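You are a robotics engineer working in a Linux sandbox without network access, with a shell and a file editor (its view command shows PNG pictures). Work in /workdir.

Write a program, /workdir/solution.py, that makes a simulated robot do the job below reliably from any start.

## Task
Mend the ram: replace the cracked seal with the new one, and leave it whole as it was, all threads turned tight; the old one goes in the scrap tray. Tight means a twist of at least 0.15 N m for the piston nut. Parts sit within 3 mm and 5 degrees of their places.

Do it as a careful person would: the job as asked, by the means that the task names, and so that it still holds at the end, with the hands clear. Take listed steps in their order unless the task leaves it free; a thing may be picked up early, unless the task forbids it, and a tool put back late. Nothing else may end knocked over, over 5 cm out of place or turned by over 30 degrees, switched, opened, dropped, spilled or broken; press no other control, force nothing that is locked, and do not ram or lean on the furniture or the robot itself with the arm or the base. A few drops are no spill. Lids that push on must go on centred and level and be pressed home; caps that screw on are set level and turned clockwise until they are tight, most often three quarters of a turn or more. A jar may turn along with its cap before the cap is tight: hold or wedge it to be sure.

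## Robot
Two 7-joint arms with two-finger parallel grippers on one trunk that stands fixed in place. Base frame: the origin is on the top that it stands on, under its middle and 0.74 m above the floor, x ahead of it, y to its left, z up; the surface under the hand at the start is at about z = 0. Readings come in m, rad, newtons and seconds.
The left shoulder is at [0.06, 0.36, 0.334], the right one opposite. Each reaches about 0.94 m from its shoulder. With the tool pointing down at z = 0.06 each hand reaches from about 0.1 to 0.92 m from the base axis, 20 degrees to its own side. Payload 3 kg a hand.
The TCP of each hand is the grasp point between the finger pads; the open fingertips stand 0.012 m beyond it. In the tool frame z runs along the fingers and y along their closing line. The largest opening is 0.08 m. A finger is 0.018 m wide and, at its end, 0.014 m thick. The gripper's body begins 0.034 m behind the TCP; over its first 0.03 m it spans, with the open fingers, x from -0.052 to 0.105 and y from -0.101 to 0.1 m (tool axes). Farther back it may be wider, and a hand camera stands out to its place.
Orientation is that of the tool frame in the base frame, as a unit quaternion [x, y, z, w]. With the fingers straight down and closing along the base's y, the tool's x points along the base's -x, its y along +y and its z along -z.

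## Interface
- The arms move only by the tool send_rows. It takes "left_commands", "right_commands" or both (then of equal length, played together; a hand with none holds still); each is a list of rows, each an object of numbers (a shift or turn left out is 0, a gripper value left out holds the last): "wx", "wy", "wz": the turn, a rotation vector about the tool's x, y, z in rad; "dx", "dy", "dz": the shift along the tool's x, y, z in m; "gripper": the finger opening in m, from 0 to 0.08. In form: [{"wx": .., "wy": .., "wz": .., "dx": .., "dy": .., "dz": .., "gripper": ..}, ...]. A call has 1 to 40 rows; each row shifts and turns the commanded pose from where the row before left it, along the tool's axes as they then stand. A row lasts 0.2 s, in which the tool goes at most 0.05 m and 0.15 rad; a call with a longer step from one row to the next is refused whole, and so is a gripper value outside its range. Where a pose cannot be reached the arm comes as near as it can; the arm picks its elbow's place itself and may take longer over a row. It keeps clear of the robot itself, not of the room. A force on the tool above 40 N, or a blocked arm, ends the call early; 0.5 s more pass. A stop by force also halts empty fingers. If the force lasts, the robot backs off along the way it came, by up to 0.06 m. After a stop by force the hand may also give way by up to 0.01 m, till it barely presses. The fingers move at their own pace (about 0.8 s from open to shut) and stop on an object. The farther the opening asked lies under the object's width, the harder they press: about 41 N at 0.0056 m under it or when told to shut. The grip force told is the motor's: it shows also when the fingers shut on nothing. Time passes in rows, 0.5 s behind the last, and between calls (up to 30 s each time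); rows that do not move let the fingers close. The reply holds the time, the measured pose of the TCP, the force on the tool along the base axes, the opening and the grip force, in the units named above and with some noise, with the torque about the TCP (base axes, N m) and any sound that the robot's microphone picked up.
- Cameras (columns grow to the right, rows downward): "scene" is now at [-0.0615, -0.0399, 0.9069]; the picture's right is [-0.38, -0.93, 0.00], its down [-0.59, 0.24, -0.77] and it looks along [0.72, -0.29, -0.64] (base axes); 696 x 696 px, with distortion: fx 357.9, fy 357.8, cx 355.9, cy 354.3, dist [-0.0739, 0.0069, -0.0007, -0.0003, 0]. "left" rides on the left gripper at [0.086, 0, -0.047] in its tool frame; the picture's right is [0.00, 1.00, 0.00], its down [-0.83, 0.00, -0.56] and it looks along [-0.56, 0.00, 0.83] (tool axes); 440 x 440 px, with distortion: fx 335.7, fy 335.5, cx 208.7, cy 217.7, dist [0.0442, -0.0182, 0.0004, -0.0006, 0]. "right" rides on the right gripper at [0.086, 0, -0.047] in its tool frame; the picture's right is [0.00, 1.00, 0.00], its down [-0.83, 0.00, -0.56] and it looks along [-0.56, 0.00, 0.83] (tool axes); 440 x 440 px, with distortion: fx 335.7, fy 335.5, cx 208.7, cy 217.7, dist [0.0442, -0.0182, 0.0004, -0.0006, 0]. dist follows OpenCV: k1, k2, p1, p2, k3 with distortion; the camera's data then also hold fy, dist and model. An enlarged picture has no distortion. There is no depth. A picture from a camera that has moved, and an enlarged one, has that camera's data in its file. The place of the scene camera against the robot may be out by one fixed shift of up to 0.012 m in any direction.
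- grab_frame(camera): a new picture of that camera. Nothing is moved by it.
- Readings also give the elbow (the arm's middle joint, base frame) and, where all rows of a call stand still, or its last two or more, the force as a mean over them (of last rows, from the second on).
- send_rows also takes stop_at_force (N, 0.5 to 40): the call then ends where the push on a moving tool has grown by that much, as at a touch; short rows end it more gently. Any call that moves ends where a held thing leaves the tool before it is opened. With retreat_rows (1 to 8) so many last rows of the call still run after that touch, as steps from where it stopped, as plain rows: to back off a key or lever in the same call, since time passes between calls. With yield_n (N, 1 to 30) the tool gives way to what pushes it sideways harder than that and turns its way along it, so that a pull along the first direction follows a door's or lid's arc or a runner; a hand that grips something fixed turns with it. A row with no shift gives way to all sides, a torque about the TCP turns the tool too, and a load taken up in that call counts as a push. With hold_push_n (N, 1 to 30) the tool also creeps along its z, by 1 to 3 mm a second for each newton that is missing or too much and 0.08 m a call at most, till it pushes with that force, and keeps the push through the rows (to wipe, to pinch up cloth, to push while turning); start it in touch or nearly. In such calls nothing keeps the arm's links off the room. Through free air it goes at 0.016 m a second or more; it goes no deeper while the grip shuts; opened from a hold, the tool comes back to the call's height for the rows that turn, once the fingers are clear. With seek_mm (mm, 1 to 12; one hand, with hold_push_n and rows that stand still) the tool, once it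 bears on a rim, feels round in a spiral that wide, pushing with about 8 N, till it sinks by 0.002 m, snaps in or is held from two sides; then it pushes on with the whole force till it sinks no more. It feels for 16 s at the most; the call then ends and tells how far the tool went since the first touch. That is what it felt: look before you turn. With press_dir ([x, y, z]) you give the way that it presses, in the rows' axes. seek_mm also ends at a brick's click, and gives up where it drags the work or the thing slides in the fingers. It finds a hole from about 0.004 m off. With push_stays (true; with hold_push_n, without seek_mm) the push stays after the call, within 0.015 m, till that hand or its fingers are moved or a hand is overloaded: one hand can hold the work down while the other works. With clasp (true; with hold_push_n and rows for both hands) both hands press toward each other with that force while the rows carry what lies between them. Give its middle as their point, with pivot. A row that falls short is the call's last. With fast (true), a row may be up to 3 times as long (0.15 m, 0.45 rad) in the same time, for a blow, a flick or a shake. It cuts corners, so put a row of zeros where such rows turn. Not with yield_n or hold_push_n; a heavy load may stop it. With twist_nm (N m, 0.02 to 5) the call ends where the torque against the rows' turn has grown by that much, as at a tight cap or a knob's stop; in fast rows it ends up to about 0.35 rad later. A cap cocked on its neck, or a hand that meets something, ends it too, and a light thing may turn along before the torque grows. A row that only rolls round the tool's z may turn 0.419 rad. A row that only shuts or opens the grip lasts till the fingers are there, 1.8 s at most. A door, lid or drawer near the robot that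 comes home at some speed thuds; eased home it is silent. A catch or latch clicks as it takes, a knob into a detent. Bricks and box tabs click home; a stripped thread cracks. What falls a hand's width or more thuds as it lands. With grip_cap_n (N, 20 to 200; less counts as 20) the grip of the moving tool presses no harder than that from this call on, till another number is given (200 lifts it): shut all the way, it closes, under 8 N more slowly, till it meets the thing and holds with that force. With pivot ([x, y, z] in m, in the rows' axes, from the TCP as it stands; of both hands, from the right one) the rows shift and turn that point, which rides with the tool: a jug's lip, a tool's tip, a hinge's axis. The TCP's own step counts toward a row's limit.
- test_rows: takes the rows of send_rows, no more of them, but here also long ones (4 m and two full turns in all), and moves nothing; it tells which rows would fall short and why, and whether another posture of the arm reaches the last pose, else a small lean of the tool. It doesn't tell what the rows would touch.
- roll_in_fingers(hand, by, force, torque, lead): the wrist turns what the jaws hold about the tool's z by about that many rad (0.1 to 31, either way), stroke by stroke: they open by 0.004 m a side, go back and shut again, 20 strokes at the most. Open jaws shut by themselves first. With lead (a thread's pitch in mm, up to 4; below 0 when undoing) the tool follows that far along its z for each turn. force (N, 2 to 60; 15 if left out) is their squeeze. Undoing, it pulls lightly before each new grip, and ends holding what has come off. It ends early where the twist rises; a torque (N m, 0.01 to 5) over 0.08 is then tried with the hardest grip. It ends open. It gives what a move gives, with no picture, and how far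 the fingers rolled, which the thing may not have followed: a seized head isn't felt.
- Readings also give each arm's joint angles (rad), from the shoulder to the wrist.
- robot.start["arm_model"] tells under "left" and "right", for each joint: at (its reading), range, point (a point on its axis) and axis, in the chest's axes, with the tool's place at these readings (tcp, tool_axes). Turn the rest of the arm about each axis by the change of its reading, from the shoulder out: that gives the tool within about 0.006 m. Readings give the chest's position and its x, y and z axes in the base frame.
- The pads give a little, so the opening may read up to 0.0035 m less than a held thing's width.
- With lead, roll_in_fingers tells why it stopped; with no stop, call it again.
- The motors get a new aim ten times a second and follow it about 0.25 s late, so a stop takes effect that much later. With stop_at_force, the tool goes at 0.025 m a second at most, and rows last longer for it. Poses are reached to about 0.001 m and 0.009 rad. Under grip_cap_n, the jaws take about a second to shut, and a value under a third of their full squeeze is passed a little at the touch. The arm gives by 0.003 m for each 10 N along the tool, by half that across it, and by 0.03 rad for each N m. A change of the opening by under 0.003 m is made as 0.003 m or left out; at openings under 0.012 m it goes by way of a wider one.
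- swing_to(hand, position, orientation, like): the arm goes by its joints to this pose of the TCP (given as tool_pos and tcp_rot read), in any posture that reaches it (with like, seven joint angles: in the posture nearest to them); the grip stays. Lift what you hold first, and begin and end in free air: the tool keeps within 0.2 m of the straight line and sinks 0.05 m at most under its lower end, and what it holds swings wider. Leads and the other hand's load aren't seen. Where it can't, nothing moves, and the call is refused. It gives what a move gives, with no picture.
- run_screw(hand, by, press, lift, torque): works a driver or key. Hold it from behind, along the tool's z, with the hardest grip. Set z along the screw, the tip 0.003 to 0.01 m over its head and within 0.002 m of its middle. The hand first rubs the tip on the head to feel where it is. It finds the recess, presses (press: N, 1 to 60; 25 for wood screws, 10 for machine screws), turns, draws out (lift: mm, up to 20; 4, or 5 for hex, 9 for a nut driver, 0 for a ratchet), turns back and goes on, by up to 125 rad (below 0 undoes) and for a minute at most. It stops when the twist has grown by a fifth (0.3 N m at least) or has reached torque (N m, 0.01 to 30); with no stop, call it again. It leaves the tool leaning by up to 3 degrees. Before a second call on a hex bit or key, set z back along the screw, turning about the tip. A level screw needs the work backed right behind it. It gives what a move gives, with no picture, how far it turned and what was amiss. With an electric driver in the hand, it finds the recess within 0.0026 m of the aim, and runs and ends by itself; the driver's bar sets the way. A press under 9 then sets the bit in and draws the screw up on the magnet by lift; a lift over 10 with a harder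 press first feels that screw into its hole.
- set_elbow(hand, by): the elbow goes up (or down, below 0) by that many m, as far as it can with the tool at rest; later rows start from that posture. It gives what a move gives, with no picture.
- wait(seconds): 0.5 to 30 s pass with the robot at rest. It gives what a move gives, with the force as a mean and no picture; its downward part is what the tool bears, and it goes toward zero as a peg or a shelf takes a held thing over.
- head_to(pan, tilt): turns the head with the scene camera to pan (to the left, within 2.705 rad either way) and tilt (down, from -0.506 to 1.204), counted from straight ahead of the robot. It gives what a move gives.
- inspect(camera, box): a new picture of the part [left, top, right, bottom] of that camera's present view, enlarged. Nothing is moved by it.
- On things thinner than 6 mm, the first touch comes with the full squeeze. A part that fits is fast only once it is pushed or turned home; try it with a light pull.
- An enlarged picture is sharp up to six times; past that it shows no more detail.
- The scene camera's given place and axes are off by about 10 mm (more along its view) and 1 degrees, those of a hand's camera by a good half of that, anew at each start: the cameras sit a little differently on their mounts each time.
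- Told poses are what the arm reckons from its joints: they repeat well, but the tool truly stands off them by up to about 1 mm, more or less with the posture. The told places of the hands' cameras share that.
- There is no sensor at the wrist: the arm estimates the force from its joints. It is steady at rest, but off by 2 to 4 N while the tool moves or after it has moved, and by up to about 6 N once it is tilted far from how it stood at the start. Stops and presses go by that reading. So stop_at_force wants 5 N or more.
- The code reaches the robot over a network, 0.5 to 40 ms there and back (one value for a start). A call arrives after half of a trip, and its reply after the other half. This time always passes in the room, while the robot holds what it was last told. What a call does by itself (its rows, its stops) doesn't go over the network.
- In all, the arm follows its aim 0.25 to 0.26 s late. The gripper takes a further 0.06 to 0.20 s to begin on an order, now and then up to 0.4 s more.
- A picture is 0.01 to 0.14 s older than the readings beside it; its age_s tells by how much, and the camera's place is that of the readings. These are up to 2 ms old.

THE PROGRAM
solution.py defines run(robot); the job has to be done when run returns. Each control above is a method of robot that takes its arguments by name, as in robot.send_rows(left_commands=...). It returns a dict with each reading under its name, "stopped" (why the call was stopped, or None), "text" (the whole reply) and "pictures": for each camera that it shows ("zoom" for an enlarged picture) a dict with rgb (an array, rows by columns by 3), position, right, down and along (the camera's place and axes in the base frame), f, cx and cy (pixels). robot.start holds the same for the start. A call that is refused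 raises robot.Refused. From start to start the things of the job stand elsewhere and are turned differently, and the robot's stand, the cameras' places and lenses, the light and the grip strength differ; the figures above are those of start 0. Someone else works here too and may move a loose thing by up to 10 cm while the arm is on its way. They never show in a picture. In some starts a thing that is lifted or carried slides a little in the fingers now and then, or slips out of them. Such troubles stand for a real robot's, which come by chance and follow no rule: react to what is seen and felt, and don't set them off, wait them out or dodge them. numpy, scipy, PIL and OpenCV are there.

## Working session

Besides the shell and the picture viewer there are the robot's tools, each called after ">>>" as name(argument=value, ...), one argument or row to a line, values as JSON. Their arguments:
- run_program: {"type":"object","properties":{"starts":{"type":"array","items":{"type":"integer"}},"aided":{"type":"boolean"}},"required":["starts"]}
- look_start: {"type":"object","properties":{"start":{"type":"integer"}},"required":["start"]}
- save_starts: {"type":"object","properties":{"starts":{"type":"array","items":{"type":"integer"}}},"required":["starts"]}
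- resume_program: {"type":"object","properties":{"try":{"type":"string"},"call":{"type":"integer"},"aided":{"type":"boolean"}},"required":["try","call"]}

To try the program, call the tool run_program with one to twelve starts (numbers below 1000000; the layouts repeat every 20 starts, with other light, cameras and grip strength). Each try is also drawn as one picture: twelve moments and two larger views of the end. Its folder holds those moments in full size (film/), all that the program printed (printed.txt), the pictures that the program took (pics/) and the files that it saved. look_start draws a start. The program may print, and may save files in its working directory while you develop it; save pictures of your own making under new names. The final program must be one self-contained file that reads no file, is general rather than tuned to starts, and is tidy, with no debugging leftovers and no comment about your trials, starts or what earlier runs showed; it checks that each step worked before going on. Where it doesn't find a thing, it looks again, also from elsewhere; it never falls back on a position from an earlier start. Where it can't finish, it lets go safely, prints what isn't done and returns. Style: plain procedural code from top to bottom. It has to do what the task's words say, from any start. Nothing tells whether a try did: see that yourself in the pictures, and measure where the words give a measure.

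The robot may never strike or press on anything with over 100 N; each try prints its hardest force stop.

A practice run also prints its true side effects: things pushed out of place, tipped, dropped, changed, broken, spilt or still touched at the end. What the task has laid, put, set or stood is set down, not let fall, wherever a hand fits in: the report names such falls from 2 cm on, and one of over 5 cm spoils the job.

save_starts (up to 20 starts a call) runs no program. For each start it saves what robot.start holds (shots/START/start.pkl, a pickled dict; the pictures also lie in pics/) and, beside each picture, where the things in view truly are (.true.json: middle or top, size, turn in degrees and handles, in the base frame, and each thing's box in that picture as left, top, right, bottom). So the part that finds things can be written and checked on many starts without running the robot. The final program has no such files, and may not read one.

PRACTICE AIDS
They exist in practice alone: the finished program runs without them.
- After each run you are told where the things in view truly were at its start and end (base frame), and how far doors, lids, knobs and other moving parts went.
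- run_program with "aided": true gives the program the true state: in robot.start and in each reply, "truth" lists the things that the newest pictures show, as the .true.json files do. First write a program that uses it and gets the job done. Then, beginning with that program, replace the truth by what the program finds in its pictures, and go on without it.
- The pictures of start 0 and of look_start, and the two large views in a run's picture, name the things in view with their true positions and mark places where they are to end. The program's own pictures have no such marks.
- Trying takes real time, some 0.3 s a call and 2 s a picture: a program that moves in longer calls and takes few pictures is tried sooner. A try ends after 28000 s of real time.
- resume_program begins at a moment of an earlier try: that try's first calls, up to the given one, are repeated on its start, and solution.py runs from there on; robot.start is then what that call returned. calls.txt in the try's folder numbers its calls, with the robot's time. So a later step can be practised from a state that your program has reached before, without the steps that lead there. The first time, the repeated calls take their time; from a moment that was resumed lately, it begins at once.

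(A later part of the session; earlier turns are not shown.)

```bash
cd /workdir && cat dev/src/40_see.py
```

```text
# ---------------------------------------------------------------- pictures

def picture(camera, box=None):
    """A new picture as log colours, with its camera and what of the hand is in the way."""
    reply = call('grab_frame', camera=camera) if box is None else call('inspect', camera=camera, box=box)
    return view_of(camera, next(iter(reply['pictures'].values())))


def view_of(camera, shot):
    colours = np.log(cv2.GaussianBlur(np.asarray(shot['rgb'], np.float32), (0, 0), 0.8) + 12)
    screens = [] if camera == 'scene' else finger_boxes(pose_of(camera), opening_of(camera) - 0.003)
    return dict(camera=camera, colours=colours, focal=np.array([shot['f'], shot.get('fy', shot['f'])]),
                centre=np.array([shot['cx'], shot['cy']]), lens=np.array(shot.get('dist', [0.0] * 5)),
                place=np.array(shot['position']), screens=screens, fields={},
                axes=turned(turn_of(np.column_stack([shot['right'], shot['down'], shot['along']]))))


def eye_of(view):
    """The camera's pose, corrected for how it sits on its mount."""
    mount = MOUNT[view['camera']]
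    return view['place'] + view['axes'] @ mount[:3], view['axes'] @ turned(mount[3:])


def project(view, points):
    place, axes = eye_of(view)
    local = (points - place) @ axes
    depth = np.maximum(local[..., 2], 0.01)
    x, y = np.clip(local[..., 0] / depth, -1.6, 1.6), np.clip(local[..., 1] / depth, -1.6, 1.6)
    k1, k2, p1, p2, _ = view['lens']
    square = x * x + y * y
    swell = 1 + square * (k1 + k2 * square)
    return np.stack([x * swell + 2 * p1 * x * y + p2 * (square + 2 * x * x),
                     y * swell + 2 * p2 * x * y + p1 * (square + 2 * y * y)], -1) * view['focal'] + view['centre']


def in_frame(view, pixels):
    return ((pixels > 3) & (pixels < len(view['colours']) - 4)).all(-1)


def sample(image, pixels):
    """Values of an image at pixels (two axes of them); zero outside."""
    return cv2.remap(image, np.ascontiguousarray(pixels, np.float32), None, cv2.INTER_LINEAR)


def pixels_per_metre(view, place):
    eye = eye_of(view)
    return view['focal'][0] / max((place - eye[0]) @ eye[1][:, 2], 0.05)


def close_up(place, radius, view):
    """An enlarged picture from the head of what lies round a place in a full one."""
    size = len(view['colours'])
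    half = np.clip(radius * pixels_per_metre(view, place), size / 12, size / 2)
    middle = np.clip(project(view, place), half, size - half)
    return picture('scene', [int(value) for value in (*(middle - half), *(middle + half))])


def in_sight(eye, points, solids):
    """Which points have nothing between them and a camera's place."""
    length = np.linalg.norm(eye - points, axis=-1)
    way, free = (eye - points) / length[:, None], np.ones(len(points), bool)
    for thing in solids:
        size = np.linalg.norm(thing['half'] + [thing['radius'], thing['radius'], 0])
        nearest = ((thing['middle'] - points) * way).sum(1)
        near = free & (np.linalg.norm(points + way * nearest[:, None] - thing['middle'], axis=1) < size)
        if near.any():
            steps = np.clip(nearest[near, None] + np.linspace(-size, size, 60), 0.001, length[near, None])
            free[near] = (distance(points[near, None] + steps[..., None] * way[near, None], thing) > -0.0004).all(1)
    return free


def tones(view, colours):
    """Redness, blueness and lightness of log colours, counted from those of the bench's wood."""
    red, green, blue = np.moveaxis(colours - WOOD[view['camera']], -1, 0)
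    return red - green, blue - green, green


def has_colour(view, colour):
    """A picture that is 1 where the view has a colour."""
    if colour not in view['fields']:
        red, blue, light = tones(view, cv2.GaussianBlur(view['colours'], (0, 0), 0.8))
        grey = (red < -0.1) & (red > -0.4) & (blue > 0.15) & (blue < 0.5)
        view['fields'][colour] = {
            'wood': (np.abs(red - 0.02) < 0.12) & (blue > -0.2) & (blue < 0.15) & (np.abs(light + 0.1) < 0.6),
            'blue': blue - red > 0.8, 'red': (red > 0.28) & (blue > 0.08),
            'orange': (red > 0.3) & (blue < 0.0), 'brown': (red > -0.1) & (red < 0.3) & (blue < -0.08),
            'steel': grey, 'dark': (red < -0.1) & (blue > 0.15) & (light < -0.25), 'white': grey & (light > -0.15)}[colour].astype(np.float32)
    return view['fields'][colour]


def learn_wood(view, middle):
    spots = grid_round(middle, 0.3, 0.01)
    pixels = project(view, spots)
    colours = sample(view['colours'], pixels[None])[0][in_frame(view, pixels)]
    warmth = colours[:, 0] - colours[:, 2]
    low, high = np.percentile(warmth, (50, 90))
    WOOD[view['camera']] = np.median(colours[(warmth >= low) & (warmth <= high)], 0)


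def grid_round(middle, radius, step):
    ticks = np.arange(-round(radius / step), round(radius / step) + 1) * step
    spots = np.stack(np.broadcast_arrays(ticks[:, None], ticks[None], 0.0), -1).reshape(-1, 3)
    return middle + spots[np.linalg.norm(spots, axis=1) <= radius + 1e-9]


# ---------------------------------------------------------------- outlines, and laying them on pictures

def rim(radius, height, count, middle=(0, 0)):
    """An outline is an array of points, each with the edge's direction."""
    angles = circle_of(count)
    return np.stack([radius * heading(angles) + (*middle, height), heading(angles + np.pi / 2)], 1)


def polygon(corners, count):
    corners = np.array(corners, float)
    sides = np.roll(corners, -1, 0) - corners
    points = corners[:, None] + sides[:, None] * np.linspace(0.12, 0.88, count)[:, None]
    return np.stack([points, np.broadcast_to(unit(sides)[:, None], points.shape)], 2).reshape(-1, 2, 3)


def oblong(x, y, height, count, middle=(0, 0)):
    return polygon(np.array([(x, y, 0), (-x, y, 0), (-x, -y, 0), (x, -y, 0)]) + (*middle, height), count)


def hexagon(height, count):
    return polygon(NUT_FLATS / np.sqrt(3) * heading(circle_of(6) + np.pi / 6) + UP * height, count)


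def placed(outline, pose):
    return outline @ pose[1].T + [pose[0], (0, 0, 0)]


def edge_field(view, blur):
    """How clearly, and which way, edges run at each pixel (as a doubled angle)."""
    if blur not in view['fields']:
        down, across = np.gradient(view['colours'], axis=(0, 1))
        xx, yy, xy = (across * across).sum(2), (down * down).sum(2), (across * down).sum(2)
        field = np.dstack([yy - xx, -2 * xy]) / (xx + yy + EDGE ** 2)[..., None]
        view['fields'][blur] = cv2.GaussianBlur(field, (0, 0), blur)
    return view['fields'][blur]


def edge_scores(view, outline, places, axes, slack):
    """For one turn and many places: how well an outline lies on edges, give or take some slack."""
    field = edge_field(view, round(max(0.6, 0.5 * slack * pixels_per_metre(view, places.mean(0))), 1))
    points, along = np.moveaxis(outline @ axes.T, 1, 0)
    scores = []
    for first in range(0, len(places), 4000):
        spots = places[first:first + 4000, None] + points
        pixels = project(view, spots)
        x, y = np.moveaxis(unit(project(view, spots + 1e-3 * along) - pixels), -1, 0)
        found = sample(field, pixels)
        scores.append((found[..., 0] * (x * x - y * y) + found[..., 1] * 2 * x * y).mean(1))
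    return np.concatenate(scores)


def colour_shares(view, colour, points, places):
    """For many places: the share of some points round each that show a colour."""
    return np.concatenate([[]] + [sample(has_colour(view, colour), project(view, places[first:first + 4000, None] + points)).mean(1)
                                  for first in range(0, len(places), 4000)])


def colour_scores(view, patches, places, axes):
    """A patch is a colour, points of a thing that show it, and the share of them that has to."""
    return np.mean([colour_shares(view, colour, points @ axes.T, places) for colour, points, _ in patches], 0)


def best_poses(view, outline, patches, choices, slack, count, apart):
    """The few poses, some way apart, that lay an outline and its colours best. A choice is (places, axes)."""
    ranked = []
    for places, axes in choices:
        for colour, points, share in patches:
            places = places[colour_shares(view, colour, points @ axes.T, places) > share]
        if len(places):
            scores = edge_scores(view, outline, places, axes, slack) + 0.5 * colour_scores(view, patches, places, axes)
            ranked += [(scores[k], (places[k], axes)) for k in np.argsort(-scores)[:20]]
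    poses = []
    for _, pose in sorted(ranked, key=lambda entry: -entry[0]):
        if len(poses) < count and all(np.linalg.norm(pose[0] - other[0]) + 0.025 * np.linalg.norm(pose[1][:, 2] - other[1][:, 2]) > apart
                                      for other in poses):
            poses.append(pose)
    return poses


def match_edges(view, outline, reach):
    """For each point of an outline: the nearest clear edge across it, its normal and its strength."""
    pixels = project(view, outline[:, 0])
    along = unit(project(view, outline[:, 0] + 1e-4 * outline[:, 1]) - pixels)
    normals = along[:, ::-1] * (1, -1)
    steps = np.arange(-reach - 1, reach + 1.01, 0.5)
    across = np.clip(pixels[:, None] + steps[:, None] * normals[:, None], 0, len(view['colours']) - 1)
    profile = sample(view['colours'], across)
    slope = np.linalg.norm(profile[:, 2:] - profile[:, :-2], axis=2)
    sideways = np.linalg.norm(sample(view['colours'], across + along[:, None] / 2) - sample(view['colours'], across - along[:, None] / 2), axis=2)
    peak = (slope[:, 1:-1] >= np.maximum(slope[:, :-2], slope[:, 2:])) & (slope[:, 1:-1] > 1.7 * sideways[:, 2:-2])
    index = np.argmax(peak * np.sqrt(np.minimum(slope[:, 1:-1], 6 * EDGE)) * np.exp(-(steps[2:-2] / reach) ** 2), 1)
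    each = np.arange(len(index))
    before, strength, after = (slope[each, index + k] for k in range(3))
    offset = steps[index + 2] + np.clip(0.25 * (before - after) / np.minimum(before - 2 * strength + after, -1e-6), -0.5, 0.5)
    return pixels + offset[:, None] * normals, normals, strength * peak[each, index]


def fit(views, outline, body, pose, spread, slack, solids=(), frame=LEVEL):
    """Lays an outline on the edges of some views, and tells the pose, the share of the outline in
    sight that found an edge, and the share in sight.

    body(pose) gives the solids of the thing itself; spread is how far the pose may be off (shift
    and turn, in the axes of frame); slack is how far away edges are sought at first.
    """
    spread = np.array(spread, float)
    free, change = np.flatnonzero(spread), np.zeros(6)

    def pose_with(change):
        return pose[0] + frame @ change[:3], turned(frame @ change[3:]) @ pose[1]

    def misses(change):
        points = placed(outline, pose_with(change))[:, 0]
        return np.concatenate([((project(view, points[seen]) - targets) * normals).sum(1)
                               for view, seen, targets, normals, _, _ in matches])

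    for share in (1, 0.7, 0.45, 0.25, 0, 0):
        edges, matches = placed(outline, pose_with(change)), []
        for view in views:
            seen = in_frame(view, project(view, edges[:, 0]))
            seen[seen] = in_sight(eye_of(view)[0], edges[seen, 0], [*body(pose_with(change)), *solids, *view['screens']])
            if seen.any():
                reach = max(2.0, round(max(share * slack, 0.0007) * pixels_per_metre(view, pose[0])))
                matches.append((view, seen, *match_edges(view, edges[seen], reach), np.full(seen.sum(), reach)))
        if not matches:
            return pose, 0.0, 0.0
        strength, reach = (np.concatenate([match[k] for match in matches]) for k in (4, 5))
        for _ in range(3):
            miss = misses(change)
            effect = np.column_stack([(misses(change + 1e-5 * np.eye(6)[k]) - miss) / 1e-5 for k in free])
            weight = np.minimum(strength / (2 * EDGE), 1) ** 2 / (1 + (3.5 * miss / reach) ** 2) / reach ** 2
            change[free] -= np.linalg.solve(effect.T @ (effect * weight[:, None]) + np.diag(spread[free] ** -2),
                                            effect.T @ (weight * miss) + change[free] / spread[free] ** 2)
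    found = (np.abs(misses(change)) < 0.5 * reach) & (strength > 0.8 * EDGE)
    return pose_with(change), found.mean(), len(found) / len(outline) / len(views)


def best_of(results):
    return max(results, key=lambda result: result[0])


def match(views, looks, body, choices, slack, spread, solids, frame=LEVEL):
    """Finds a thing among some choices of pose; tells how well it matches (from 0 to 1) and its pose."""
    outline, patches = looks[:2]
    results = [(0.0, None)]
    for start in best_poses(views[0], outline, patches, choices, slack, 4, 1.5 * slack):
        pose, found, seen = fit(views, outline, body, start, spread, 1.3 * slack, solids, frame)
        results.append((min(1, 3 * seen) * (found + colour_scores(views[0], patches, pose[0][None], pose[1])[0]) / 2, pose))
    return best_of(results)
```

```bash
cd /workdir && cat dev/src/50_find.py; cat dev/hooks.py dev/mk.sh dev/off.py
```

```text
# ---------------------------------------------------------------- finding the ram and what stands round it

def ram_outline():
    edges = [oblong(0.075, 0.055, 0.012, 10), rim(0.0049, ROD_TOP, 16)]
    edges += [rim(0.0083, 0.0144, 12, bolt) for bolt in BOLTS]
    edges += [oblong(0.04, 0.0116, 0.038, 5, (0, side)) for side in (-0.0144, 0.0144)]
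    edges += [rim(PARTS[name]['outer'], PARTS[name]['seat'] + PARTS[name]['height'], 24)
              for name in ('thick washer', 'buffer ring', 'piston plate') if name in STATE['on rod']]
    return np.concatenate(edges)


def patch(xs, ys, z=0.0):
    return np.array([(x, y, z) for x in xs for y in ys])


def looks_of(name):
    """A thing's outline, its patches of colour (with the share that has to show), and the turn
    after which it looks the same."""
    if name == 'ram':
        return ram_outline(), [('blue', patch((-0.052, -0.025, 0, 0.025, 0.052), (-0.042, 0.042), 0.012), 0.45)], np.pi
    if name == 'tray':
        walls = np.concatenate([oblong(0.066, 0.051, height, 5)[:, 0] for height in (0.002, 0.031)])
        return oblong(0.0695, 0.0545, 0.032, 12), [('red', walls, 0.45)], np.pi
    if name == 'block':
        outline = [oblong(0.04, 0.04, 0.01, 8), rim(0.015, 0.016, 16), oblong(0.0254, 0.005, 0.01, 6, (0, -0.034))]
        return np.concatenate(outline), [('steel', patch((-0.02, -0.01, 0, 0.01, 0.02), (-0.034,), 0.01), 0.15),
                                         ('wood', patch((-0.02, 0, 0.02), (-0.06, -0.015, 0.01, 0.03), 0.01), 0.55)], 2 * np.pi
    if name == 'leaflet':
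        upright = np.zeros(3), turned((np.pi / 2 - SHEET_LEAN, 0, 0))
        outline = [oblong(0.21, SHEET_HEIGHT / 2, 0, 25, (0, SHEET_HEIGHT / 2)), oblong(0.047, 0.036, 0, 5, (0.141, 0.049))]
        across = np.linspace(-0.18, 0.18, 7)
        return placed(np.concatenate(outline), upright), [
            ('wood', patch(across, (-0.02,)), 0.45), ('steel', patch(across, (0.02, 0.1, 0.2, 0.27)) @ upright[1].T, 0.6),
            ('dark', patch((0.108, 0.14, 0.172), (0.025, 0.073)) @ upright[1].T, 0.6)], 2 * np.pi
    return oblong(0.115, 0.03, 0.05, 8), [('orange', patch(np.linspace(-0.09, 0.09, 7), (0,), 0.06), 0.25)], np.pi


def sight(view, name, pose, reach, turn):
    """Finds a thing near a pose; tells how well it matches and its pose."""
    ram = name == 'ram'
    choices = [(grid_round(pose[0] + UP * rise, reach, 0.002), turned(UP * yaw) @ pose[1])
               for rise in ((-0.01, 0, 0.01) if ram else (0,)) for yaw in np.linspace(-turn, turn, 2 * int(turn / 0.04) + 1)]
    return match([view], looks_of(name), lambda pose: solids_of(name, pose) + stack_solids(pose) * ram, choices, 0.003,
                 (0.01, 0.01, 0.01 * ram, 0.02 * ram, 0.02 * ram, 0.1), bench_solids((name, 'stack') if ram else (name,)))


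def bench_spots(view, step):
    spots = grid_round(np.array([0.3, 0, 0]), 0.95, step)
    return spots[in_frame(view, project(view, spots)) & (np.linalg.norm(spots, axis=1) < 1.25)]


def spot(view, name):
    """Finds a thing anywhere in reach in a picture from the head, or None."""
    outline, patches, period = looks_of(name)
    spots, choices = bench_spots(view, 0.008), []
    for colour, _, _ in patches[:2]:
        spots = spots[colour_shares(view, colour, grid_round(UP * 0.02, 0.048, 0.012), spots) > 0.005]
    if name == 'block':
        spots = spots[np.linalg.norm(spots - FIXED['ram'][0], axis=1) < 0.5]
    spots = spots[in_sight(eye_of(view)[0], spots + UP * 0.02, bench_solids((name, 'stack'))) | (name == 'tube')]
    for axes in turned(UP * np.arange(0, period, 0.07)[:, None]):
        choices.append((spots[(spots - FIXED['ram'][0]) @ axes[:, 1] > 0] if name == 'leaflet' else spots, axes))
    best = 0.55, None
    for pose in best_poses(view, outline, patches, choices, 0.008, 4, 0.03):
        if name == 'tube':
            return pose
        best = best_of([best, sight(view if name == 'leaflet' else close_up(pose[0] + UP * 0.04, 0.15, view), name, pose, 0.02, 0.12)])
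        if best[0] > 0.82 and name != 'leaflet':
            break
    return best[1]


def calibrate(views, ram, known):
    """Finds how a camera sits on its mount from its views of the ram, which stands level on the bench.

    known is how far the given pose of the ram may be off. Tells the ram's pose, or None.
    """
    camera, middle = views[0]['camera'], UP * 0.1
    ram = ram[0] * (1, 1, 0), turned(UP * bearing(ram[1][:, 0]))
    sightings = [(view, *sight(view, 'ram', ram, 0.04, 0.05)) for view in views]
    spread = np.array([0.005, 0.005, 0.008, 0.008, 0.008, 0.008, known, known, 0.0004, 5 * known])
    effects, misses = [np.diag(1 / spread)], [np.r_[-MOUNT[camera], np.zeros(4)] / spread]
    for view, quality, pose in sightings:
        if quality > 0.65:
            eye, axes = eye_of(view)
            seen = pose[0] + pose[1] @ middle
            effect = np.zeros((6, 10))
            effect[:3, :3] = effect[3:, 3:6] = axes
            effect[:3, 3:6], effect[:3, 6:9], effect[5, 9] = np.cross(axes.T, seen - eye).T, -LEVEL, -1
            noise = np.array([0.0005, 0.0005, 0.0004, 0.002, 0.002, 0.001])
            effects.append(effect / noise[:, None])
            misses.append(np.r_[ram[0] + middle - seen, turn_of(ram[1] @ pose[1].T)] / noise)
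    if len(effects) - 1 < min(3, len(views)):
        return None
    change = np.linalg.lstsq(np.vstack(effects), np.concatenate(misses), rcond=None)[0]
    MOUNT[camera] = MOUNT[camera] + change[:6]
    return ram[0] + change[6:9] * (1, 1, 0), turned(UP * change[9]) @ ram[1]



# ---------------------------------------------------------------- finding the parts

def part_looks(name):
    part = PARTS[name]
    top, outer, bore = part['height'] / 2, part['outer'], part['bore']
    if name == NUT:
        return np.concatenate([hexagon(top, 5), rim(bore, top, 16), rim(outer, 0.0015 - top, 24)]), [('steel', rim(0.008, top, 12)[:, 0], 0.3)]
    edges = [rim(radius, height, count) for radius, count in ((outer, 40), (bore, 24)) for height in (top - 0.0005, 0.0005 - top)]
    return np.concatenate(edges), [(part['colour'], rim((outer + bore) / 2, top, 16)[:, 0], 0.3)]


def match_part(views, name, choices, slack, spread, solids, frame=LEVEL):
    if name == NUT:
        choices = [(places, axes @ turned(UP * yaw)) for places, axes in choices for yaw in circle_of(36)[:6]]
    return match(views, part_looks(name), lambda pose: part_solids(name, pose), choices, slack, (*spread, 0.2 * (name == NUT)), solids, frame)


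def depth_of(name, axes):
    """How far a part reaches below its middle."""
    return PARTS[name]['outer'] * np.sin(tilt_of(axes)) + PARTS[name]['height'] / 2 * abs(axes[2, 2])


def leanings(tilts, count):
    return [facing(heading(azimuth) * np.sin(tilt) + UP * np.cos(tilt)) for tilt in np.radians(tilts) for azimuth in circle_of(count)]


def find_lying(views, name, middle, reach):
    """Finds a part round a place: flat on the bench or on something low, or leaning."""
    step = max(0.0015, 1.2 / pixels_per_metre(views[0], middle), reach / 70)
    half, solids = PARTS[name]['height'] / 2, bench_solids((name,))
    spots = grid_round(middle * (1, 1, 0), reach, step)
    spots = spots[colour_shares(views[0], PARTS[name]['colour'], grid_round(UP * 2 * half, PARTS[name]['outer'], 0.005), spots) > 0.05]
    choices = [(spots + UP * (floor + half), LEVEL) for floor in (0, 0.005, 0.011)]
    choices += [(spots + UP * depth_of(name, axes), axes) for axes in leanings((12, 23, 35, 60, 90), 12)]
    quality, pose = match_part(views, name, choices, 1.5 * step, (0.005, 0.005, 0.004, 0.2, 0.2), solids)
    if pose is not None and tilt_of(pose[1]) < 0.2 and pose[0][2] < half + 0.004:
        flat = match_part(views, name, [(grid_round(pose[0] * (1, 1, 0) + UP * half, 0.003, 0.001), LEVEL)], 0.0015, (0.003, 0.003, 0, 0, 0), solids)
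        if flat[0] > quality - 0.08:
            return flat
    return quality, pose


def find_held(view, name, expected):
    """Finds a part between the fingers; it can only have slid along them or turned about their closing line."""
    frame = pose_of(view['camera'])[1]
    slides = grid_round(np.zeros(3), 0.009, 0.001)[:, (0, 2, 1)] @ frame.T
    choices = [(expected[0] + slides, turned(frame[:, 1] * angle) @ expected[1]) for angle in np.arange(-4, 5) * 0.12]
    return match_part([view], name, choices, 0.001, (0.002, 0.001, 0.002, 0.005, 0.06), (), frame)


def viewpoints(hand, place, distances, leans, outline=None):
    """Poses from which the hand's camera looks at a place, as (cost, pose, joints), easiest first."""
    azimuths = circle_of(24)
    axes = np.concatenate([pointing(azimuths, lean) for lean in np.radians(leans) for _ in distances])
    away = np.tile(np.repeat(distances, len(azimuths)), len(leans))[:, None]
    eyes = place - away * (axes @ (-0.6, 0, 0.8))
    places, solids = eyes - axes @ (0.086, 0, -0.047), bench_solids()
    joints, cost = postures(hand, places, axes, 0.08, solids)
    if outline is not None:
        for k in np.flatnonzero(np.isfinite(cost)):
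            cost[k] += 8 * (1 - in_sight(eyes[k], outline, solids).mean())
    return [(cost[k], (places[k], axes[k]), joints[k]) for k in np.argsort(cost) if np.isfinite(cost[k])]


def look_round(hand, choices, count, unlike):
    """Pictures from some of the viewpoints; unlike(pose, pose) tells how much a second one adds."""
    rest(OTHER[hand])
    views, taken, choices = [], [], list(choices)
    for _ in range(count + 4):
        if len(views) == count or not choices:
            break
        worth = [min([unlike(pose, other) for other in taken], default=0.0) - cost
                 - 0.1 * np.abs(joints - joints_of(hand)).max() for cost, pose, joints in choices]
        _, pose, joints = choices.pop(int(np.argmax(worth)))
        if travel(hand, pose, joints):
            call('wait', seconds=0.5)
            views.append(picture(hand))
            taken.append(pose)
    return views



# ======== development hooks
import pickle, builtins, time, traceback
np.set_printoptions(precision=4, suppress=True, linewidth=200)
DEV = dict(n=0, truth={}, t0=time.time())
def log(*a):
    with open('log.txt', 'a') as f: builtins.print(f"[{STATE.get('readings',{}).get('time',0):6.1f}]", *a, file=f)
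def note(*a): log(*a)
_call = call
def call(control, **arguments):
    try: r = _call(control, **arguments)
    except STATE['robot'].Refused as e:
        log('REFUSED', control, str(e)[:200]); raise
    DEV['calls'] = DEV.get('calls', 0) + 1
    for t in r.get('truth', []):
        if t['name'] in ('guide ring', 'backing ring') and 0.065 < t['centre'][2] < 0.083 and 'ram' in FIXED and np.linalg.norm(np.array(t['centre'][:2]) - FIXED['ram'][0][:2]) < 0.02: continue
        DEV['truth'][t['name']] = t
    DEV['last truth'] = r.get('truth', [])
    extra = ' | '.join(l for l in r['text'].split('\n') if l.startswith(('stopped', 'heard', 'fingers', 'strokes')) or 'short' in l)
    if extra: log(f"   #{DEV['calls']} {control}: {extra[:330]}")
    return r
_view_of = view_of
def view_of(camera, shot):
    import sys
    DEV['n'] += 1; v = _view_of(camera, shot); f = sys._getframe(2); tag = f.f_code.co_name
    if tag in ('look_round', 'close_up'): tag = f.f_back.f_code.co_name
    v['n'] = DEV['n']
    pickle.dump(dict(pic=shot, cam=camera, r={k: x for k, x in STATE['readings'].items() if k != 'pictures'}, truth=DEV.get('last truth', []),
                     FIXED=FIXED, LYING=LYING, MOUNT=MOUNT, WOOD=WOOD, ARMS=ARMS, STATE={k: x for k, x in STATE.items() if k not in ('robot', 'readings', 'free')}),
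                open(f"s{DEV['n']:03d}_{tag}.pkl", 'wb'))
    return v
def traced(name):
    f = globals()[name]
    def g(*a, **k):
        t = time.time(); r = f(*a, **k)
        log(' ', name, a[0] if a and isinstance(a[0], str) else '', '->', r if isinstance(r, (bool, np.bool_)) else '', pose_of(a[0])[0], joints_of(a[0]), f'{time.time()-t:.0f}s'); return r
    globals()[name] = g
for _n in ('glide', 'swing'): traced(_n)
#!/bin/bash
# mk.sh [final|dev] extra...
cd /workdir/dev; m=$1; shift
if [ $m = final ]; then cat src/*.py > ../solution.py; else cat src/*.py hooks.py "$@" > ../solution.py; fi
python -m py_compile ../solution.py && wc -l ../solution.py; rm -rf ../__pycache__
"""offline helpers: load the sources, build a world from the truth"""
import glob,json,pickle,time,sys
for f in sorted(glob.glob('/workdir/dev/src/*.py')): exec(compile(open(f).read(),f,'exec'))
np.set_printoptions(precision=3,suppress=True,linewidth=220)
def world(i):
    st=pickle.load(open(f'/workdir/shots/{i}/start.pkl','rb'))
    for h in OTHER: load_arm(h,st)
    d={}
    for c in ('scene','left','right'):
        for t in json.load(open(f'/workdir/shots/{i}/pics/000_{c}.true.json'))['things']: d[t['name']]=t
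    FIXED.clear(); LYING.clear(); STATE['on rod']=[NUT]+RINGS+[OLD_SEAL]
    P=lambda t:(np.array(t.get('centre',t.get('top')))*[1,1,0],turned(UP*np.radians(t['yaw'])))
    FIXED['ram']=P(d['piston nut']); FIXED['tray']=P(d['ram scrap']); c,R=P(d['leaflet']); FIXED['leaflet']=(c-R@[0,0.0965,0],R)
    if 'seal block' in d: FIXED['block']=P(d['seal block'])
    LYING[NEW_SEAL]=(np.array(d['new seal']['centre']),LEVEL)
    return d

def shot(f,mount=False):
    """loads a saved picture as a view"""
    D=pickle.load(open(f,'rb')); STATE['readings']=D['r']
    if mount:
        MOUNT.update(D['MOUNT']); WOOD.update(D['WOOD']); FIXED.clear(); FIXED.update(D['FIXED']); LYING.clear(); LYING.update(D['LYING']); ARMS.update(D['ARMS']); STATE.update(D['STATE'])
    v=view_of(D['cam'],D['pic']); v['rgb']=np.array(D['pic']['rgb']); v['truth']=D['truth']; v['file']=f; return v
def truth(i):
    d={}
    for f in sorted(glob.glob(f'/workdir/ds/{i}/s*.pkl')):
        for t in pickle.load(open(f,'rb'))['truth']: d[t['name']]=t
    return d
def TP(t,z=0): return np.array(t.get('centre',t.get('top')))*[1,1,z],turned(UP*np.radians(t['yaw']))
def draw(v,items,scale=2,box=None):
    im=cv2.resize(v['rgb'],None,fx=scale,fy=scale,interpolation=cv2.INTER_CUBIC)
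    for k,it in enumerate(items):
        pts=it[:,0] if it.ndim==3 else it
        for p in project(v,pts): cv2.circle(im,tuple(int(round(x*16)) for x in (p+0.5)*scale-0.5),16,[(0,255,0),(255,0,255),(0,255,255),(255,255,0),(255,0,0)][k%5],-1,cv2.LINE_AA,4)
    if box is not None:
        c=((project(v,box[0])+0.5)*scale).astype(int); h=int(box[1]*pixels_per_metre(v,box[0])*scale)
        im=cv2.copyMakeBorder(im,h,h,h,h,cv2.BORDER_CONSTANT); c=np.clip(c,0,len(im)-2*h); im=im[c[1]:c[1]+2*h,c[0]:c[0]+2*h]
    return im
def sheet(ims,cols,size,out='/workdir/v/a.png'):
    rows=(len(ims)+cols-1)//cols; M=np.zeros((rows*size,cols*size,3),np.uint8)
    for k,im in enumerate(ims): M[k//cols*size:(k//cols+1)*size,k%cols*size:(k%cols+1)*size]=cv2.resize(im,(size,size),interpolation=cv2.INTER_AREA if len(im)>size else cv2.INTER_CUBIC)
    cv2.imwrite(out,M[...,::-1])
def fresh():
    for c in ('scene','left','right'): MOUNT[c]=np.zeros(6)
```

```bash
cd /workdir && cat dev/t11.py; echo ------; cat dev/t7.py; echo ------; cat dev/e8.py; echo -----; cat dev/t10.py; cat pk.py; ls runs/010_start0 | head -100
```

```text
exec(open('/workdir/dev/off.py').read())
ims=[]
for i in range(20):
    world(i); LYING.clear(); M,F,W,P=pickle.load(open(f'dev/cal{i}.pkl','rb')); MOUNT.update(M); FIXED.update(F); WOOD.update(W); T=truth(i)['new seal']; c=np.array(T['centre'])
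    fs=sorted(glob.glob(f'ds/{i}/s*.pkl')); Z=shot(fs[1]); A=shot(fs[11]); B=shot(fs[12]); out=[]
    for vs,mid,reach in (([Z],F['ram'][0],0.4),([A],c,0.02),([B],c,0.02),([A,B],c,0.02)):
        t=time.time(); q,p=find_lying(vs,NEW_SEAL,mid,reach)
        out.append('none' if p is None else f'{q:.2f} {np.round((p[0]-c)*1000,1)} {np.degrees(tilt_of(p[1])):.0f}@{np.degrees(bearing(p[1][:,2])):.0f} {time.time()-t:.0f}s')
    print(i,T['tilt'],' | '.join(out)); ims.append(draw(A,[placed(part_looks(NEW_SEAL)[0],p)],4,(p[0],0.05)))
    pickle.dump(p,open(f'dev/seal{i}.pkl','wb'))
sheet(ims,5,380)
------
exec(open('/workdir/dev/off.py').read())
def close_up(place,radius,view):
    return Z if in_frame(Z,project(Z,place+0.08*heading(circle_of(8)))).all() else view
def err(p,tp,per): return None if p is None else (np.round((p[0]-tp[0])[:2]*1000,1).tolist(),round(float(np.degrees(wrapped(bearing(p[1][:,0])-bearing(tp[1][:,0]),per))),1))
ims=[]
_s=sight; Q=[]
def sight(v,n,*a):
    r=_s(v,n,*a); Q.append(n[0]+f'{r[0]:.2f}'[1:]); return r
for i in range(20):
    world(i); FIXED.clear(); LYING.clear(); fresh(); T=truth(i); t0=time.time()
    V=[shot(f) for f in sorted(glob.glob(f'ds/{i}/s*.pkl'))]; v,Z=V[:2]; learn_wood(v,np.array([0.35,-0.1,0]))
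    tp=TP(T['piston nut']); p=spot(v,'ram'); e0=err(p,tp,np.pi); p=calibrate([Z],p,0.03); e1=err(p,tp,np.pi); FIXED['ram']=p
    learn_wood(V[2],p[0]); learn_wood(V[7],p[0]); P={h:calibrate(vs,p,0.03) for h,vs in (('right',V[2:6]),('left',V[7:11]))}
    FIXED['ram']=calibrate([Z],P['right'],0.0003)
    c,R=TP(T['leaflet']); TT={'leaflet':((c-R@[0,0.0965,0],R),2*np.pi),'tray':(TP(T['scrap tray']),np.pi),'block':(TP(T['seal block']),2*np.pi)}
    out=[]
    for n in ('leaflet','tray','block','tube'):
        q=spot(v,n)
        if q is not None: FIXED[n]=q
        out.append(err(q,*TT[n]) if n in TT else (q and np.round(q[0][:2],2).tolist()))
    print(i,e0,e1,[err(x,tp,np.pi) for x in P.values()],'|',*out,round(time.time()-t0),*Q); Q.clear()
    ims.append(draw(v,[placed(looks_of(n)[0],q) for n,q in FIXED.items()],2,(FIXED['ram'][0],0.55)))
    pickle.dump((MOUNT,FIXED,WOOD,P),open(f'dev/cal{i}.pkl','wb'))
sheet(ims,5,400)
------
def run(robot):
    STATE.update(robot=robot, readings=robot.start); STATE['on rod']=[NUT]+RINGS+[OLD_SEAL]
    for h in OTHER: load_arm(h, robot.start)
    for c in ('scene','left','right'): MOUNT[c]=np.zeros(6)
    d={t['name']:t for t in robot.start['truth']}
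    P=lambda t:(np.array(t.get('centre',t.get('top')))*[1,1,0],turned(UP*np.radians(t['yaw'])))
    FIXED['ram']=P(d['piston nut']); FIXED['tray']=P(d['ram scrap']); c,R=P(d['leaflet']); FIXED['leaflet']=(c-R@[0,0.0965,0],R)
    for h in OTHER: rest(h)
    call('head_to',pan=-0.3,tilt=1.05); v=picture('scene'); close_up(FIXED['ram'][0],0.42,v)
    seal=np.array(d['new seal']['centre'])
    for h in OTHER:
        ch=viewpoints(h,FIXED['ram'][0]+UP*0.08,(0.25,),(48,10))
        log(h,len(ch))
        look_round(h,ch,4,lambda a,b:1.5*np.linalg.norm(turn_of(a[1].T@b[1])))
        if h=='right':
            ch=viewpoints(h,FIXED['tray'][0],(0.3,),(48,30,10)); look_round(h,ch,1,None)
    ch={h:viewpoints(h,seal,(0.2,0.28),(48,30,10),seal+UP*0.005+0.025*heading(circle_of(12))) for h in OTHER}
    h=min(ch,key=lambda h:ch[h][0][0] if ch[h] else 99); log('seal',h,ch[h][0][0])
    look_round(h,ch[h],2,lambda a,b:4*min(0.6,np.linalg.norm((a[1]-b[1])@[-0.6,0,0.8])))
    rest(h)
-----
exec(open('/workdir/dev/off.py').read())
world(0); ram=FIXED['ram']; LYING.clear(); fresh()
D=pickle.load(open('runs/010_start0/s001_cal.pkl','rb')); print(D.keys())
V=[shot(f) for f in sorted(glob.glob('runs/010_start0/s*_cal.pkl'))]; learn_wood(V[0],ram[0])
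ram=calibrate(V,ram,0.03); print(ram[0],MOUNT['right']*1000)
ims=[]
for k,n in ((19,NUT),(23,RINGS[0]),(27,RINGS[1]),(31,RINGS[2]),(35,RINGS[3]),(39,RINGS[4]),(43,RINGS[5]),(57,NEW_SEAL)):
    v=shot(glob.glob(f'runs/010_start0/s{k:03d}*')[0]); P=PARTS[n]; h=P['height']
    c=np.array([t for t in v['truth'] if t['name']==n and t['centre'][2]<0.03][0]['centre']); c[2]=h/2
    O=np.concatenate([rim(P['outer'],h/2 if n!=NUT else -0.004,48),rim(P['bore'],h/2,32)])
    p,f,s=fit([v],O,lambda p:[part_solid(n,p)],(c,LEVEL),(0.003,0.003,0,0,0,0),0.002)
    out=[]
    for r,z in ((P['outer'],h/2),(P['bore'],h/2),(P['bore'],-h/2)):
        e=placed(rim(r,z,48),p); seen=in_sight(eye_of(v)[0],e[:,0],[part_solid(n,p)]); tg,nr,st=match_edges(v,e[seen],8)
        d=((tg-project(v,e[seen,0]))*nr).sum(1)/pixels_per_metre(v,p[0])*1000; out.append(np.percentile(r*1000-d*np.sign((nr*(project(v,p[0]+UP*z)-tg)).sum(1)),(10,50,90)).round(2))
    col=np.array(tones(v,sample(v['colours'],project(v,placed(rim((P['outer']+P['bore'])/2,h/2,24),p)[:,0])[None])[0]))
    print(n,(p[0]-c)*1000,round(f,2),*out,np.percentile(col,(10,90),axis=1).T.ravel().round(2))
    ims.append(draw(v,[placed(O,p),placed(rim(P['bore'],-h/2,32),p)],2,(p[0],P['outer']*1.25)))
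sheet(ims,4,480)
#!/usr/bin/env python3
"""pk.py out cols size pkl... : montage of saved shots"""
import sys,pickle
from PIL import Image,ImageDraw
out,cols,size=sys.argv[1],int(sys.argv[2]),int(sys.argv[3]); fs=sys.argv[4:]
rows=(len(fs)+cols-1)//cols
im=Image.new('RGB',(cols*size,rows*size))
for i,f in enumerate(fs):
    a=Image.fromarray(pickle.load(open(f,'rb'))['pic']['rgb']).resize((size,size),Image.LANCZOS)
    ImageDraw.Draw(a).text((3,3),f.split('/')[-1][:-4],fill=(255,255,0))
    im.paste(a,((i%cols)*size,(i//cols)*size))
im.save(out)
calls.txt
film
film.png
log.txt
pics
printed.txt
s001_cal.pkl
s002_calz.pkl
s003_cal.pkl
s004_calz.pkl
s005_cal.pkl
s006_calz.pkl
s007_cal.pkl
s008_calz.pkl
s009_cal.pkl
s010_calz.pkl
s011_cal.pkl
s012_calz.pkl
s013_cal.pkl
s014_calz.pkl
s015_cal.pkl
s016_calz.pkl
s017_nutheld.pkl
s018_nutlaid.pkl
s019_nutlaidz.pkl
s020_above.pkl
s021_off.pkl
s022_laid.pkl
s023_laidz.pkl
s024_above.pkl
s025_off.pkl
s026_laid.pkl
s027_laidz.pkl
s028_above.pkl
s029_off.pkl
s030_laid.pkl
s031_laidz.pkl
s032_above.pkl
s033_off.pkl
s034_laid.pkl
s035_laidz.pkl
s036_above.pkl
s037_off.pkl
s038_laid.pkl
s039_laidz.pkl
s040_above.pkl
s041_off.pkl
s042_laid.pkl
s043_laidz.pkl
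s044_above.pkl
s045_pre.pkl
s046_off.pkl
s047_bare.pkl
s048_laid.pkl
s049_laidz.pkl
s050_bare.pkl
s051_barez.pkl
s052_bare.pkl
s053_barez.pkl
s054_above.pkl
s055_abovez.pkl
s056_laid.pkl
s057_laidz.pkl
s058_find.pkl
s059_held.pkl
s060_above.pkl
s061_find.pkl
s062_held.pkl
s063_above.pkl
s064_find.pkl
s065_held.pkl
s066_above.pkl
s067_find.pkl
s068_held.pkl
s069_above.pkl
s070_find.pkl
s071_held.pkl
s072_above.pkl
s073_find.pkl
s074_held.pkl
s075_above.pkl
s076_find.pkl
s077_held.pkl
s078_above.pkl
solution.py
```

View /workdir/start0/pics/000_scene.png

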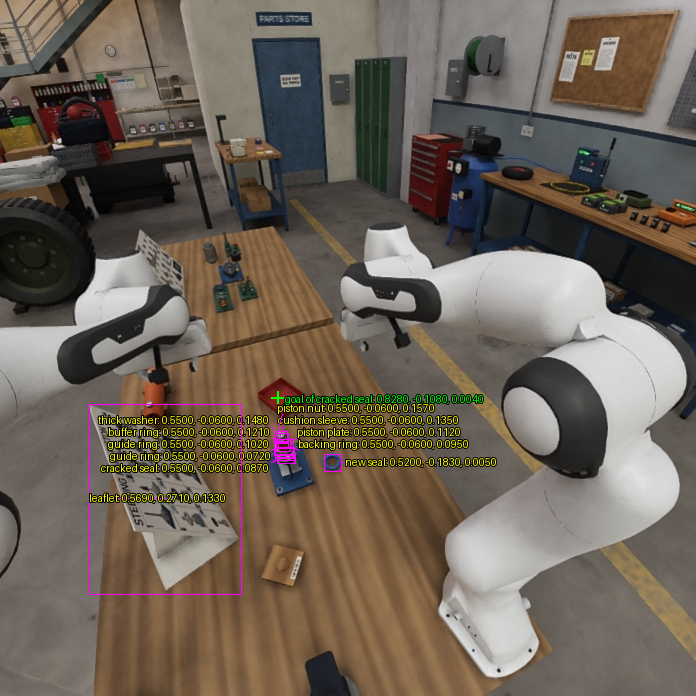

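```bash
cd /workdir && ls v | head -80; ls runs/004_start0 runs/005_start0 runs/003_start18 | head -90; cat runs/010_start0/solution.py | tail -150
```

```text
a.png
all0.png
b.png
scenes0.png
scenes1.png
scenes2.png
scenes3.png
scenes4.png
runs/003_start18:
calls.txt
film
film.png
pics
printed.txt
solution.py

runs/004_start0:
calls.txt
film
film.png
pics
printed.txt
s001_view.pkl
s002_view.pkl
s003_view.pkl
s004_nut.pkl
s005_nut.pkl
s006_nut.pkl
s007_nut.pkl
solution.py

runs/005_start0:
calls.txt
film
film.png
pics
printed.txt
s001_nut.pkl
s002_nut.pkl
s003_nut.pkl
s004_nut.pkl
s005_nut.pkl
solution.py
import numpy as np, cv2, pickle
from scipy.spatial.transform import Rotation as Rot
np.set_printoptions(precision=4, suppress=True, linewidth=200)
S={}
def call(name, **kw):
    r=getattr(S['robot'],name)(**kw)
    if 'left_tool_pos' in r: S['r']=r
    if 'truth' in r: S['truth']=r['truth']
    return r
def init(robot):
    S['robot']=robot; S['r']=robot.start; S['truth']=robot.start.get('truth',[]); S['n']=0
    if 'left_tool_pos' not in robot.start: call('wait',seconds=0.5)
def pose(h):
    return np.array(S['r'][h+'_tool_pos']), Rot.from_quat(S['r'][h+'_tcp_rot']).as_matrix()
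def ori(az,tilt=0.0):
    """tool z leans by tilt from straight down toward azimuth az; tool x (camera side) is toward az / up"""
    d=np.array([np.cos(az),np.sin(az),0]); u=np.array([0,0,1.])
    z=d*np.sin(tilt)-u*np.cos(tilt); x=d*np.cos(tilt)+u*np.sin(tilt)
    return np.column_stack([x,np.cross(z,x),z])
def rows_to(p0,R0,p1,R1,step=0.03,turn=0.14):
    w=Rot.from_matrix(R0.T@R1).as_rotvec()
    n=int(max(1,np.ceil(np.linalg.norm(p1-p0)/step),np.ceil(np.linalg.norm(w)/turn)))
    out=[];R=R0
    for i in range(n):
        d=R.T@(p1-p0)/n
        out.append(dict(dx=d[0],dy=d[1],dz=d[2],wx=w[0]/n,wy=w[1]/n,wz=w[2]/n))
        R=R@Rot.from_rotvec(w/n).as_matrix()
    return [{k:float(v) for k,v in r.items()} for r in out]
def send(h,rows,**kw):
    for i in range(0,len(rows),40):
        r=call('send_rows',**{h+'_commands':rows[i:i+40]},**kw)
        if r['stopped']: break
    return r
def move(h,p,R=None,step=0.03,grip=None,**kw):
    p0,R0=pose(h)
    rows=rows_to(p0,R0,np.array(p,float),R0 if R is None else R,step)
    if grip is not None: rows[0]['gripper']=grip
    return send(h,rows+([] if kw else [{}]),**kw)
def grip(h,w,**kw): return send(h,[{'gripper':w}],**kw)
def extra(r):
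    skip=('time','left_','right_','chest','head pan','left joints','right joints')
    return ' | '.join(l for l in r['text'].split('\n') if not l.startswith(skip))
def log(tag,h,names=()):
    r=S['r']; p,R=pose(h)
    print(f"{tag}: t={r['time']} p={p} F={r[h+'_contact_force']} op={r[h+'_opening']} gf={r[h+'_grasp_force']} {extra(r)[:110]}")
    for t in S['truth']:
        if t['name'] in names: print('     ',t['name'],t.get('centre'),t['yaw'],t.get('tilt'))
def shot(cam,tag='',box=None):
    r=call('grab_frame',camera=cam) if box is None else call('inspect',camera=cam,box=box)
    pic=list(r['pictures'].values())[0]
    S['n']+=1
    pickle.dump(dict(pic=pic,r={k:v for k,v in S['r'].items() if k!='pictures'},truth=S['truth'],cam=cam),open(f"s{S['n']:03d}_{tag}.pkl",'wb'))
    return pic
def swing(h,p,R,like=None):
    kw={} if like is None else {'like':[float(v) for v in like]}
    return call('swing_to',hand=h,position=[float(v) for v in p],orientation=[float(v) for v in Rot.from_matrix(R).as_quat()],**kw)
import builtins
def print(*a):
    with open('log.txt','a') as f: builtins.print(*a,file=f)
CMD={}
def sync(h): CMD[h]=pose(h)
def move(h,p,R=None,step=0.03,grip=None,turn=0.14,**kw):
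    if h not in CMD: sync(h)
    p0,R0=CMD[h]; R=R0 if R is None else R; p=np.array(p,float)
    rows=rows_to(p0,R0,p,R,step,turn)
    if grip is not None: rows[0]['gripper']=grip
    r=send(h,rows+([] if kw else [{}]),**kw)
    CMD[h]=(p,R)
    if r['stopped'] or 'hold_push_n' in kw: sync(h)
    return r
_swing=swing
def swing(h,p,R,like=None):
    r=_swing(h,p,R,like); CMD[h]=(np.array(p,float),R); return r
def tcp_for(corner,az,th):
    R=ori(az,th); return np.array(corner)-R@np.array([-0.009,0,0.012])
def tr(name,near=None):
    c=[t for t in S['truth'] if t['name']==name]
    return max(c,key=lambda t:t['centre'][2]) if near is None else min(c,key=lambda t:np.linalg.norm(np.array(t['centre'][:2])-near[:2]))
def Rz(a): return Rot.from_rotvec([0,0,a]).as_matrix()
def run(robot):
    init(robot); h='right'; g='left'
    c=np.array([0.55,-0.06,0]); U=np.array([0,0,1.]); TH=np.radians(48); az=np.radians(100); R=ori(az,TH)
    T=lambda xy,z: tcp_for([xy[0],xy[1],z],az,TH)
    ZB=[100,230,320,440]
    swing(g,[0.3,0.45,0.42],ori(np.pi,0))
    # calibration views
    for a,t,z,back in ((180,0,0.27,0.0),(270,0,0.22,0.0),(360,0,0.27,0.0),(90,0,0.22,0.0),(100,48,0.30,0.05),(100,48,0.2,0.05),(170,48,0.22,0.06),(100,48,0.2,0.0)):
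        a=np.radians(a); t=np.radians(t); d=np.array([np.cos(a),np.sin(a),0])
        if t==0 and a>np.pi: 
            move(h,c+U*z); p0,R0=CMD[h]; send(h,[{'wz':-np.pi/8}]*4+[{}]); CMD[h]=(p0,R0@Rz(-np.pi/2))
        else: swing(h,c+U*z-back*d,ori(a,t)) 
        call('wait',seconds=0.5); shot(h,'cal'); shot(h,'calz',box=[60,0,380,320]); print(S['r']['right_joint angles'])
    swing(h,c+U*0.22,ori(np.pi/2),like=[0.4,0.1,0,2.2,0,0.8,1.7])
    z=0.1655; pitch=0.00175; a=4*np.pi/3
    for k in range(10):
        move(h,c+U*z,ori(np.pi/2),grip=0.032); grip(h,0.0)
        p0,R0=CMD[h]
        send(h,[{'wz':-a/11,'dz':-pitch*a/11/2/np.pi}]*11+[{}]); z+=pitch*2/3
        if k<9: send(h,[{'gripper':0.032}]+[{'wz':a/11}]*11+[{}]); CMD[h]=(c+U*z,R0)
        else: CMD[h]=(c+U*z,R0@Rz(-a))
    log('undone',h,['piston nut'])
    move(h,c+U*0.21,step=0.01); shot(h,'nutheld'); log('up',h,['piston nut'])
    p0,R0=CMD[h]; send(h,[{'wz':a/11}]*11+[{}]); CMD[h]=(p0,R0@Rz(a))
    nsp=np.array([0.68,-0.2,0])
    move(h,nsp+U*0.21); move(h,nsp+U*0.025); move(h,nsp+U*0.005,step=0.002,stop_at_force=6); log('touch',h,['piston nut']); grip(h,0.04)
    move(h,nsp+U*0.05); shot(h,'nutlaid'); shot(h,'nutlaidz',box=[140,170,280,310]); move(h,nsp+U*0.22)
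    parts=[('thick washer',0.1455,0.005,0.032),('cushion sleeve',0.1255,0.02,0.026),('buffer ring',0.1165,0.009,0.038),('piston plate',0.1065,0.01,0.049),('guide ring',0.098,0.008,0.05),('backing ring',0.092,0.006,0.051)]
    spots=[(0.70,-0.29),(0.63,-0.29),(0.56,-0.30),(0.48,-0.31),(0.40,-0.31),(0.40,-0.2)]; spots=spots[::-1]
    spots=[(0.41,-0.17),(0.70,-0.30),(0.63,-0.30),(0.55,-0.30),(0.47,-0.30),(0.39,-0.30)]
    for (n,z0,t,w),sp in zip(parts,spots):
        N=[n]; up=0.004 if t>0.015 else 0.0012
        move(h,T(c,0.19),R,grip=w+0.014); shot(h,'above')
        move(h,T(c,z0+up),R,step=0.02); log('at '+n,h)
        grip(h,0.0); log('grip',h,N)
        move(h,T(c,0.18),R,step=0.01); log('off',h,N); shot(h,'off')
        move(h,T(sp,0.18),R); move(h,T(sp,0.012),R)
        move(h,T(sp,-0.005),R,step=0.002,stop_at_force=6); log('touch',h,N)
        grip(h,w+0.012)
        move(h,T(sp,0.03),R); shot(h,'laid'); shot(h,'laidz',box=ZB); log('laid',h,N)
        move(h,T(sp,0.19),R)
    move(h,T(c,0.19),R,grip=0.065); shot(h,'above')
    a2=np.radians(170); T2=np.radians(60); R2=ori(a2,T2)
    move(h,tcp_for(c+U*0.19,a2,T2),R2)
    ag=np.radians(-10); G=ori(ag,np.radians(80)); d=np.array([np.cos(ag),np.sin(ag),0])
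    swing(g,c-0.08*d+U*0.38,G,like=[0.8,0.58,0,2.0,-2.15,0.54,-0.55])
    move(g,c-0.08*d+U*0.10,G); move(g,c-0.06*d+U*0.066,G); shot(g,'pre')
    move(g,c-0.005*d+U*0.066,G,step=0.01); grip(g,0.0); log('hold',g)
    N=['cracked seal','piston body']
    print(call('test_rows',right_commands=rows_to(*CMD[h],tcp_for(c+U*0.084,a2,T2),R2,0.01))['text'])
    move(h,tcp_for(c+U*0.084,a2,T2),R2,step=0.01); log('at',h,N); grip(h,0.0)
    move(h,tcp_for(c+U*0.12,a2,T2),R2,step=0.003); log('pulled',h,N)
    move(h,tcp_for(c+U*0.19,a2,T2),R2,step=0.01); log('off',h,N); shot(h,'off')
    grip(g,0.08); move(g,c-0.08*d+U*0.07,G); move(g,c-0.12*d+U*0.2,G); shot(g,'bare'); move(g,c-0.12*d+U*0.4,G); swing(g,[0.3,0.45,0.42],ori(np.pi,0))
    sp=(0.68,0.0)
    move(h,tcp_for([*sp,0.19],a2,T2),R2); move(h,tcp_for([*sp,0.19],az,TH),R); move(h,T(sp,0.03),R); move(h,T(sp,-0.005),R,step=0.002,stop_at_force=6); log('touch',h,N); grip(h,0.065)
    move(h,T(sp,0.03),R); shot(h,'laid'); shot(h,'laidz',box=ZB); move(h,T(sp,0.19),R)
    for back,z in ((0.07,0.16),(0.1,0.12)):
        move(h,T(c-back*np.array([np.cos(az),np.sin(az),0]),z),R); shot(h,'bare'); shot(h,'barez',box=[90,30,330,270])
    move(h,T(c,0.19),R); shot(h,'above'); shot(h,'abovez',box=ZB)
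    ns=np.array([0.52,-0.183,0]); move(h,T(ns,0.19),R); move(h,T(ns,0.03),R); shot(h,'laid'); shot(h,'laidz',box=ZB)
    parts=[('new seal',0.082,0.01,0.051)]+parts[::-1]; spots=[ns]+spots[::-1]
    for (n,z0,t,w),sp in zip(parts,spots):
        N=[n]; up=0.004 if t>0.015 else 0.001
        move(h,T(sp,0.19),R,grip=w+0.014); move(h,T(sp,0.03),R); shot(h,'find'); sp=tr(n,np.array(sp))['centre']
        move(h,T(sp,up),R,step=0.01); grip(h,0.0); log('grip '+n,h,N)
        move(h,T(sp,0.18),R); move(h,T(c,0.18),R); shot(h,'held'); log('held',h,N)
        move(h,T(c,z0-0.004),R,step=0.003,stop_at_force=25 if n=='new seal' else 8); log('in',h,N)
        grip(h,w+0.014); move(h,T(c,0.19),R); shot(h,'above'); log('done',h,N)
```

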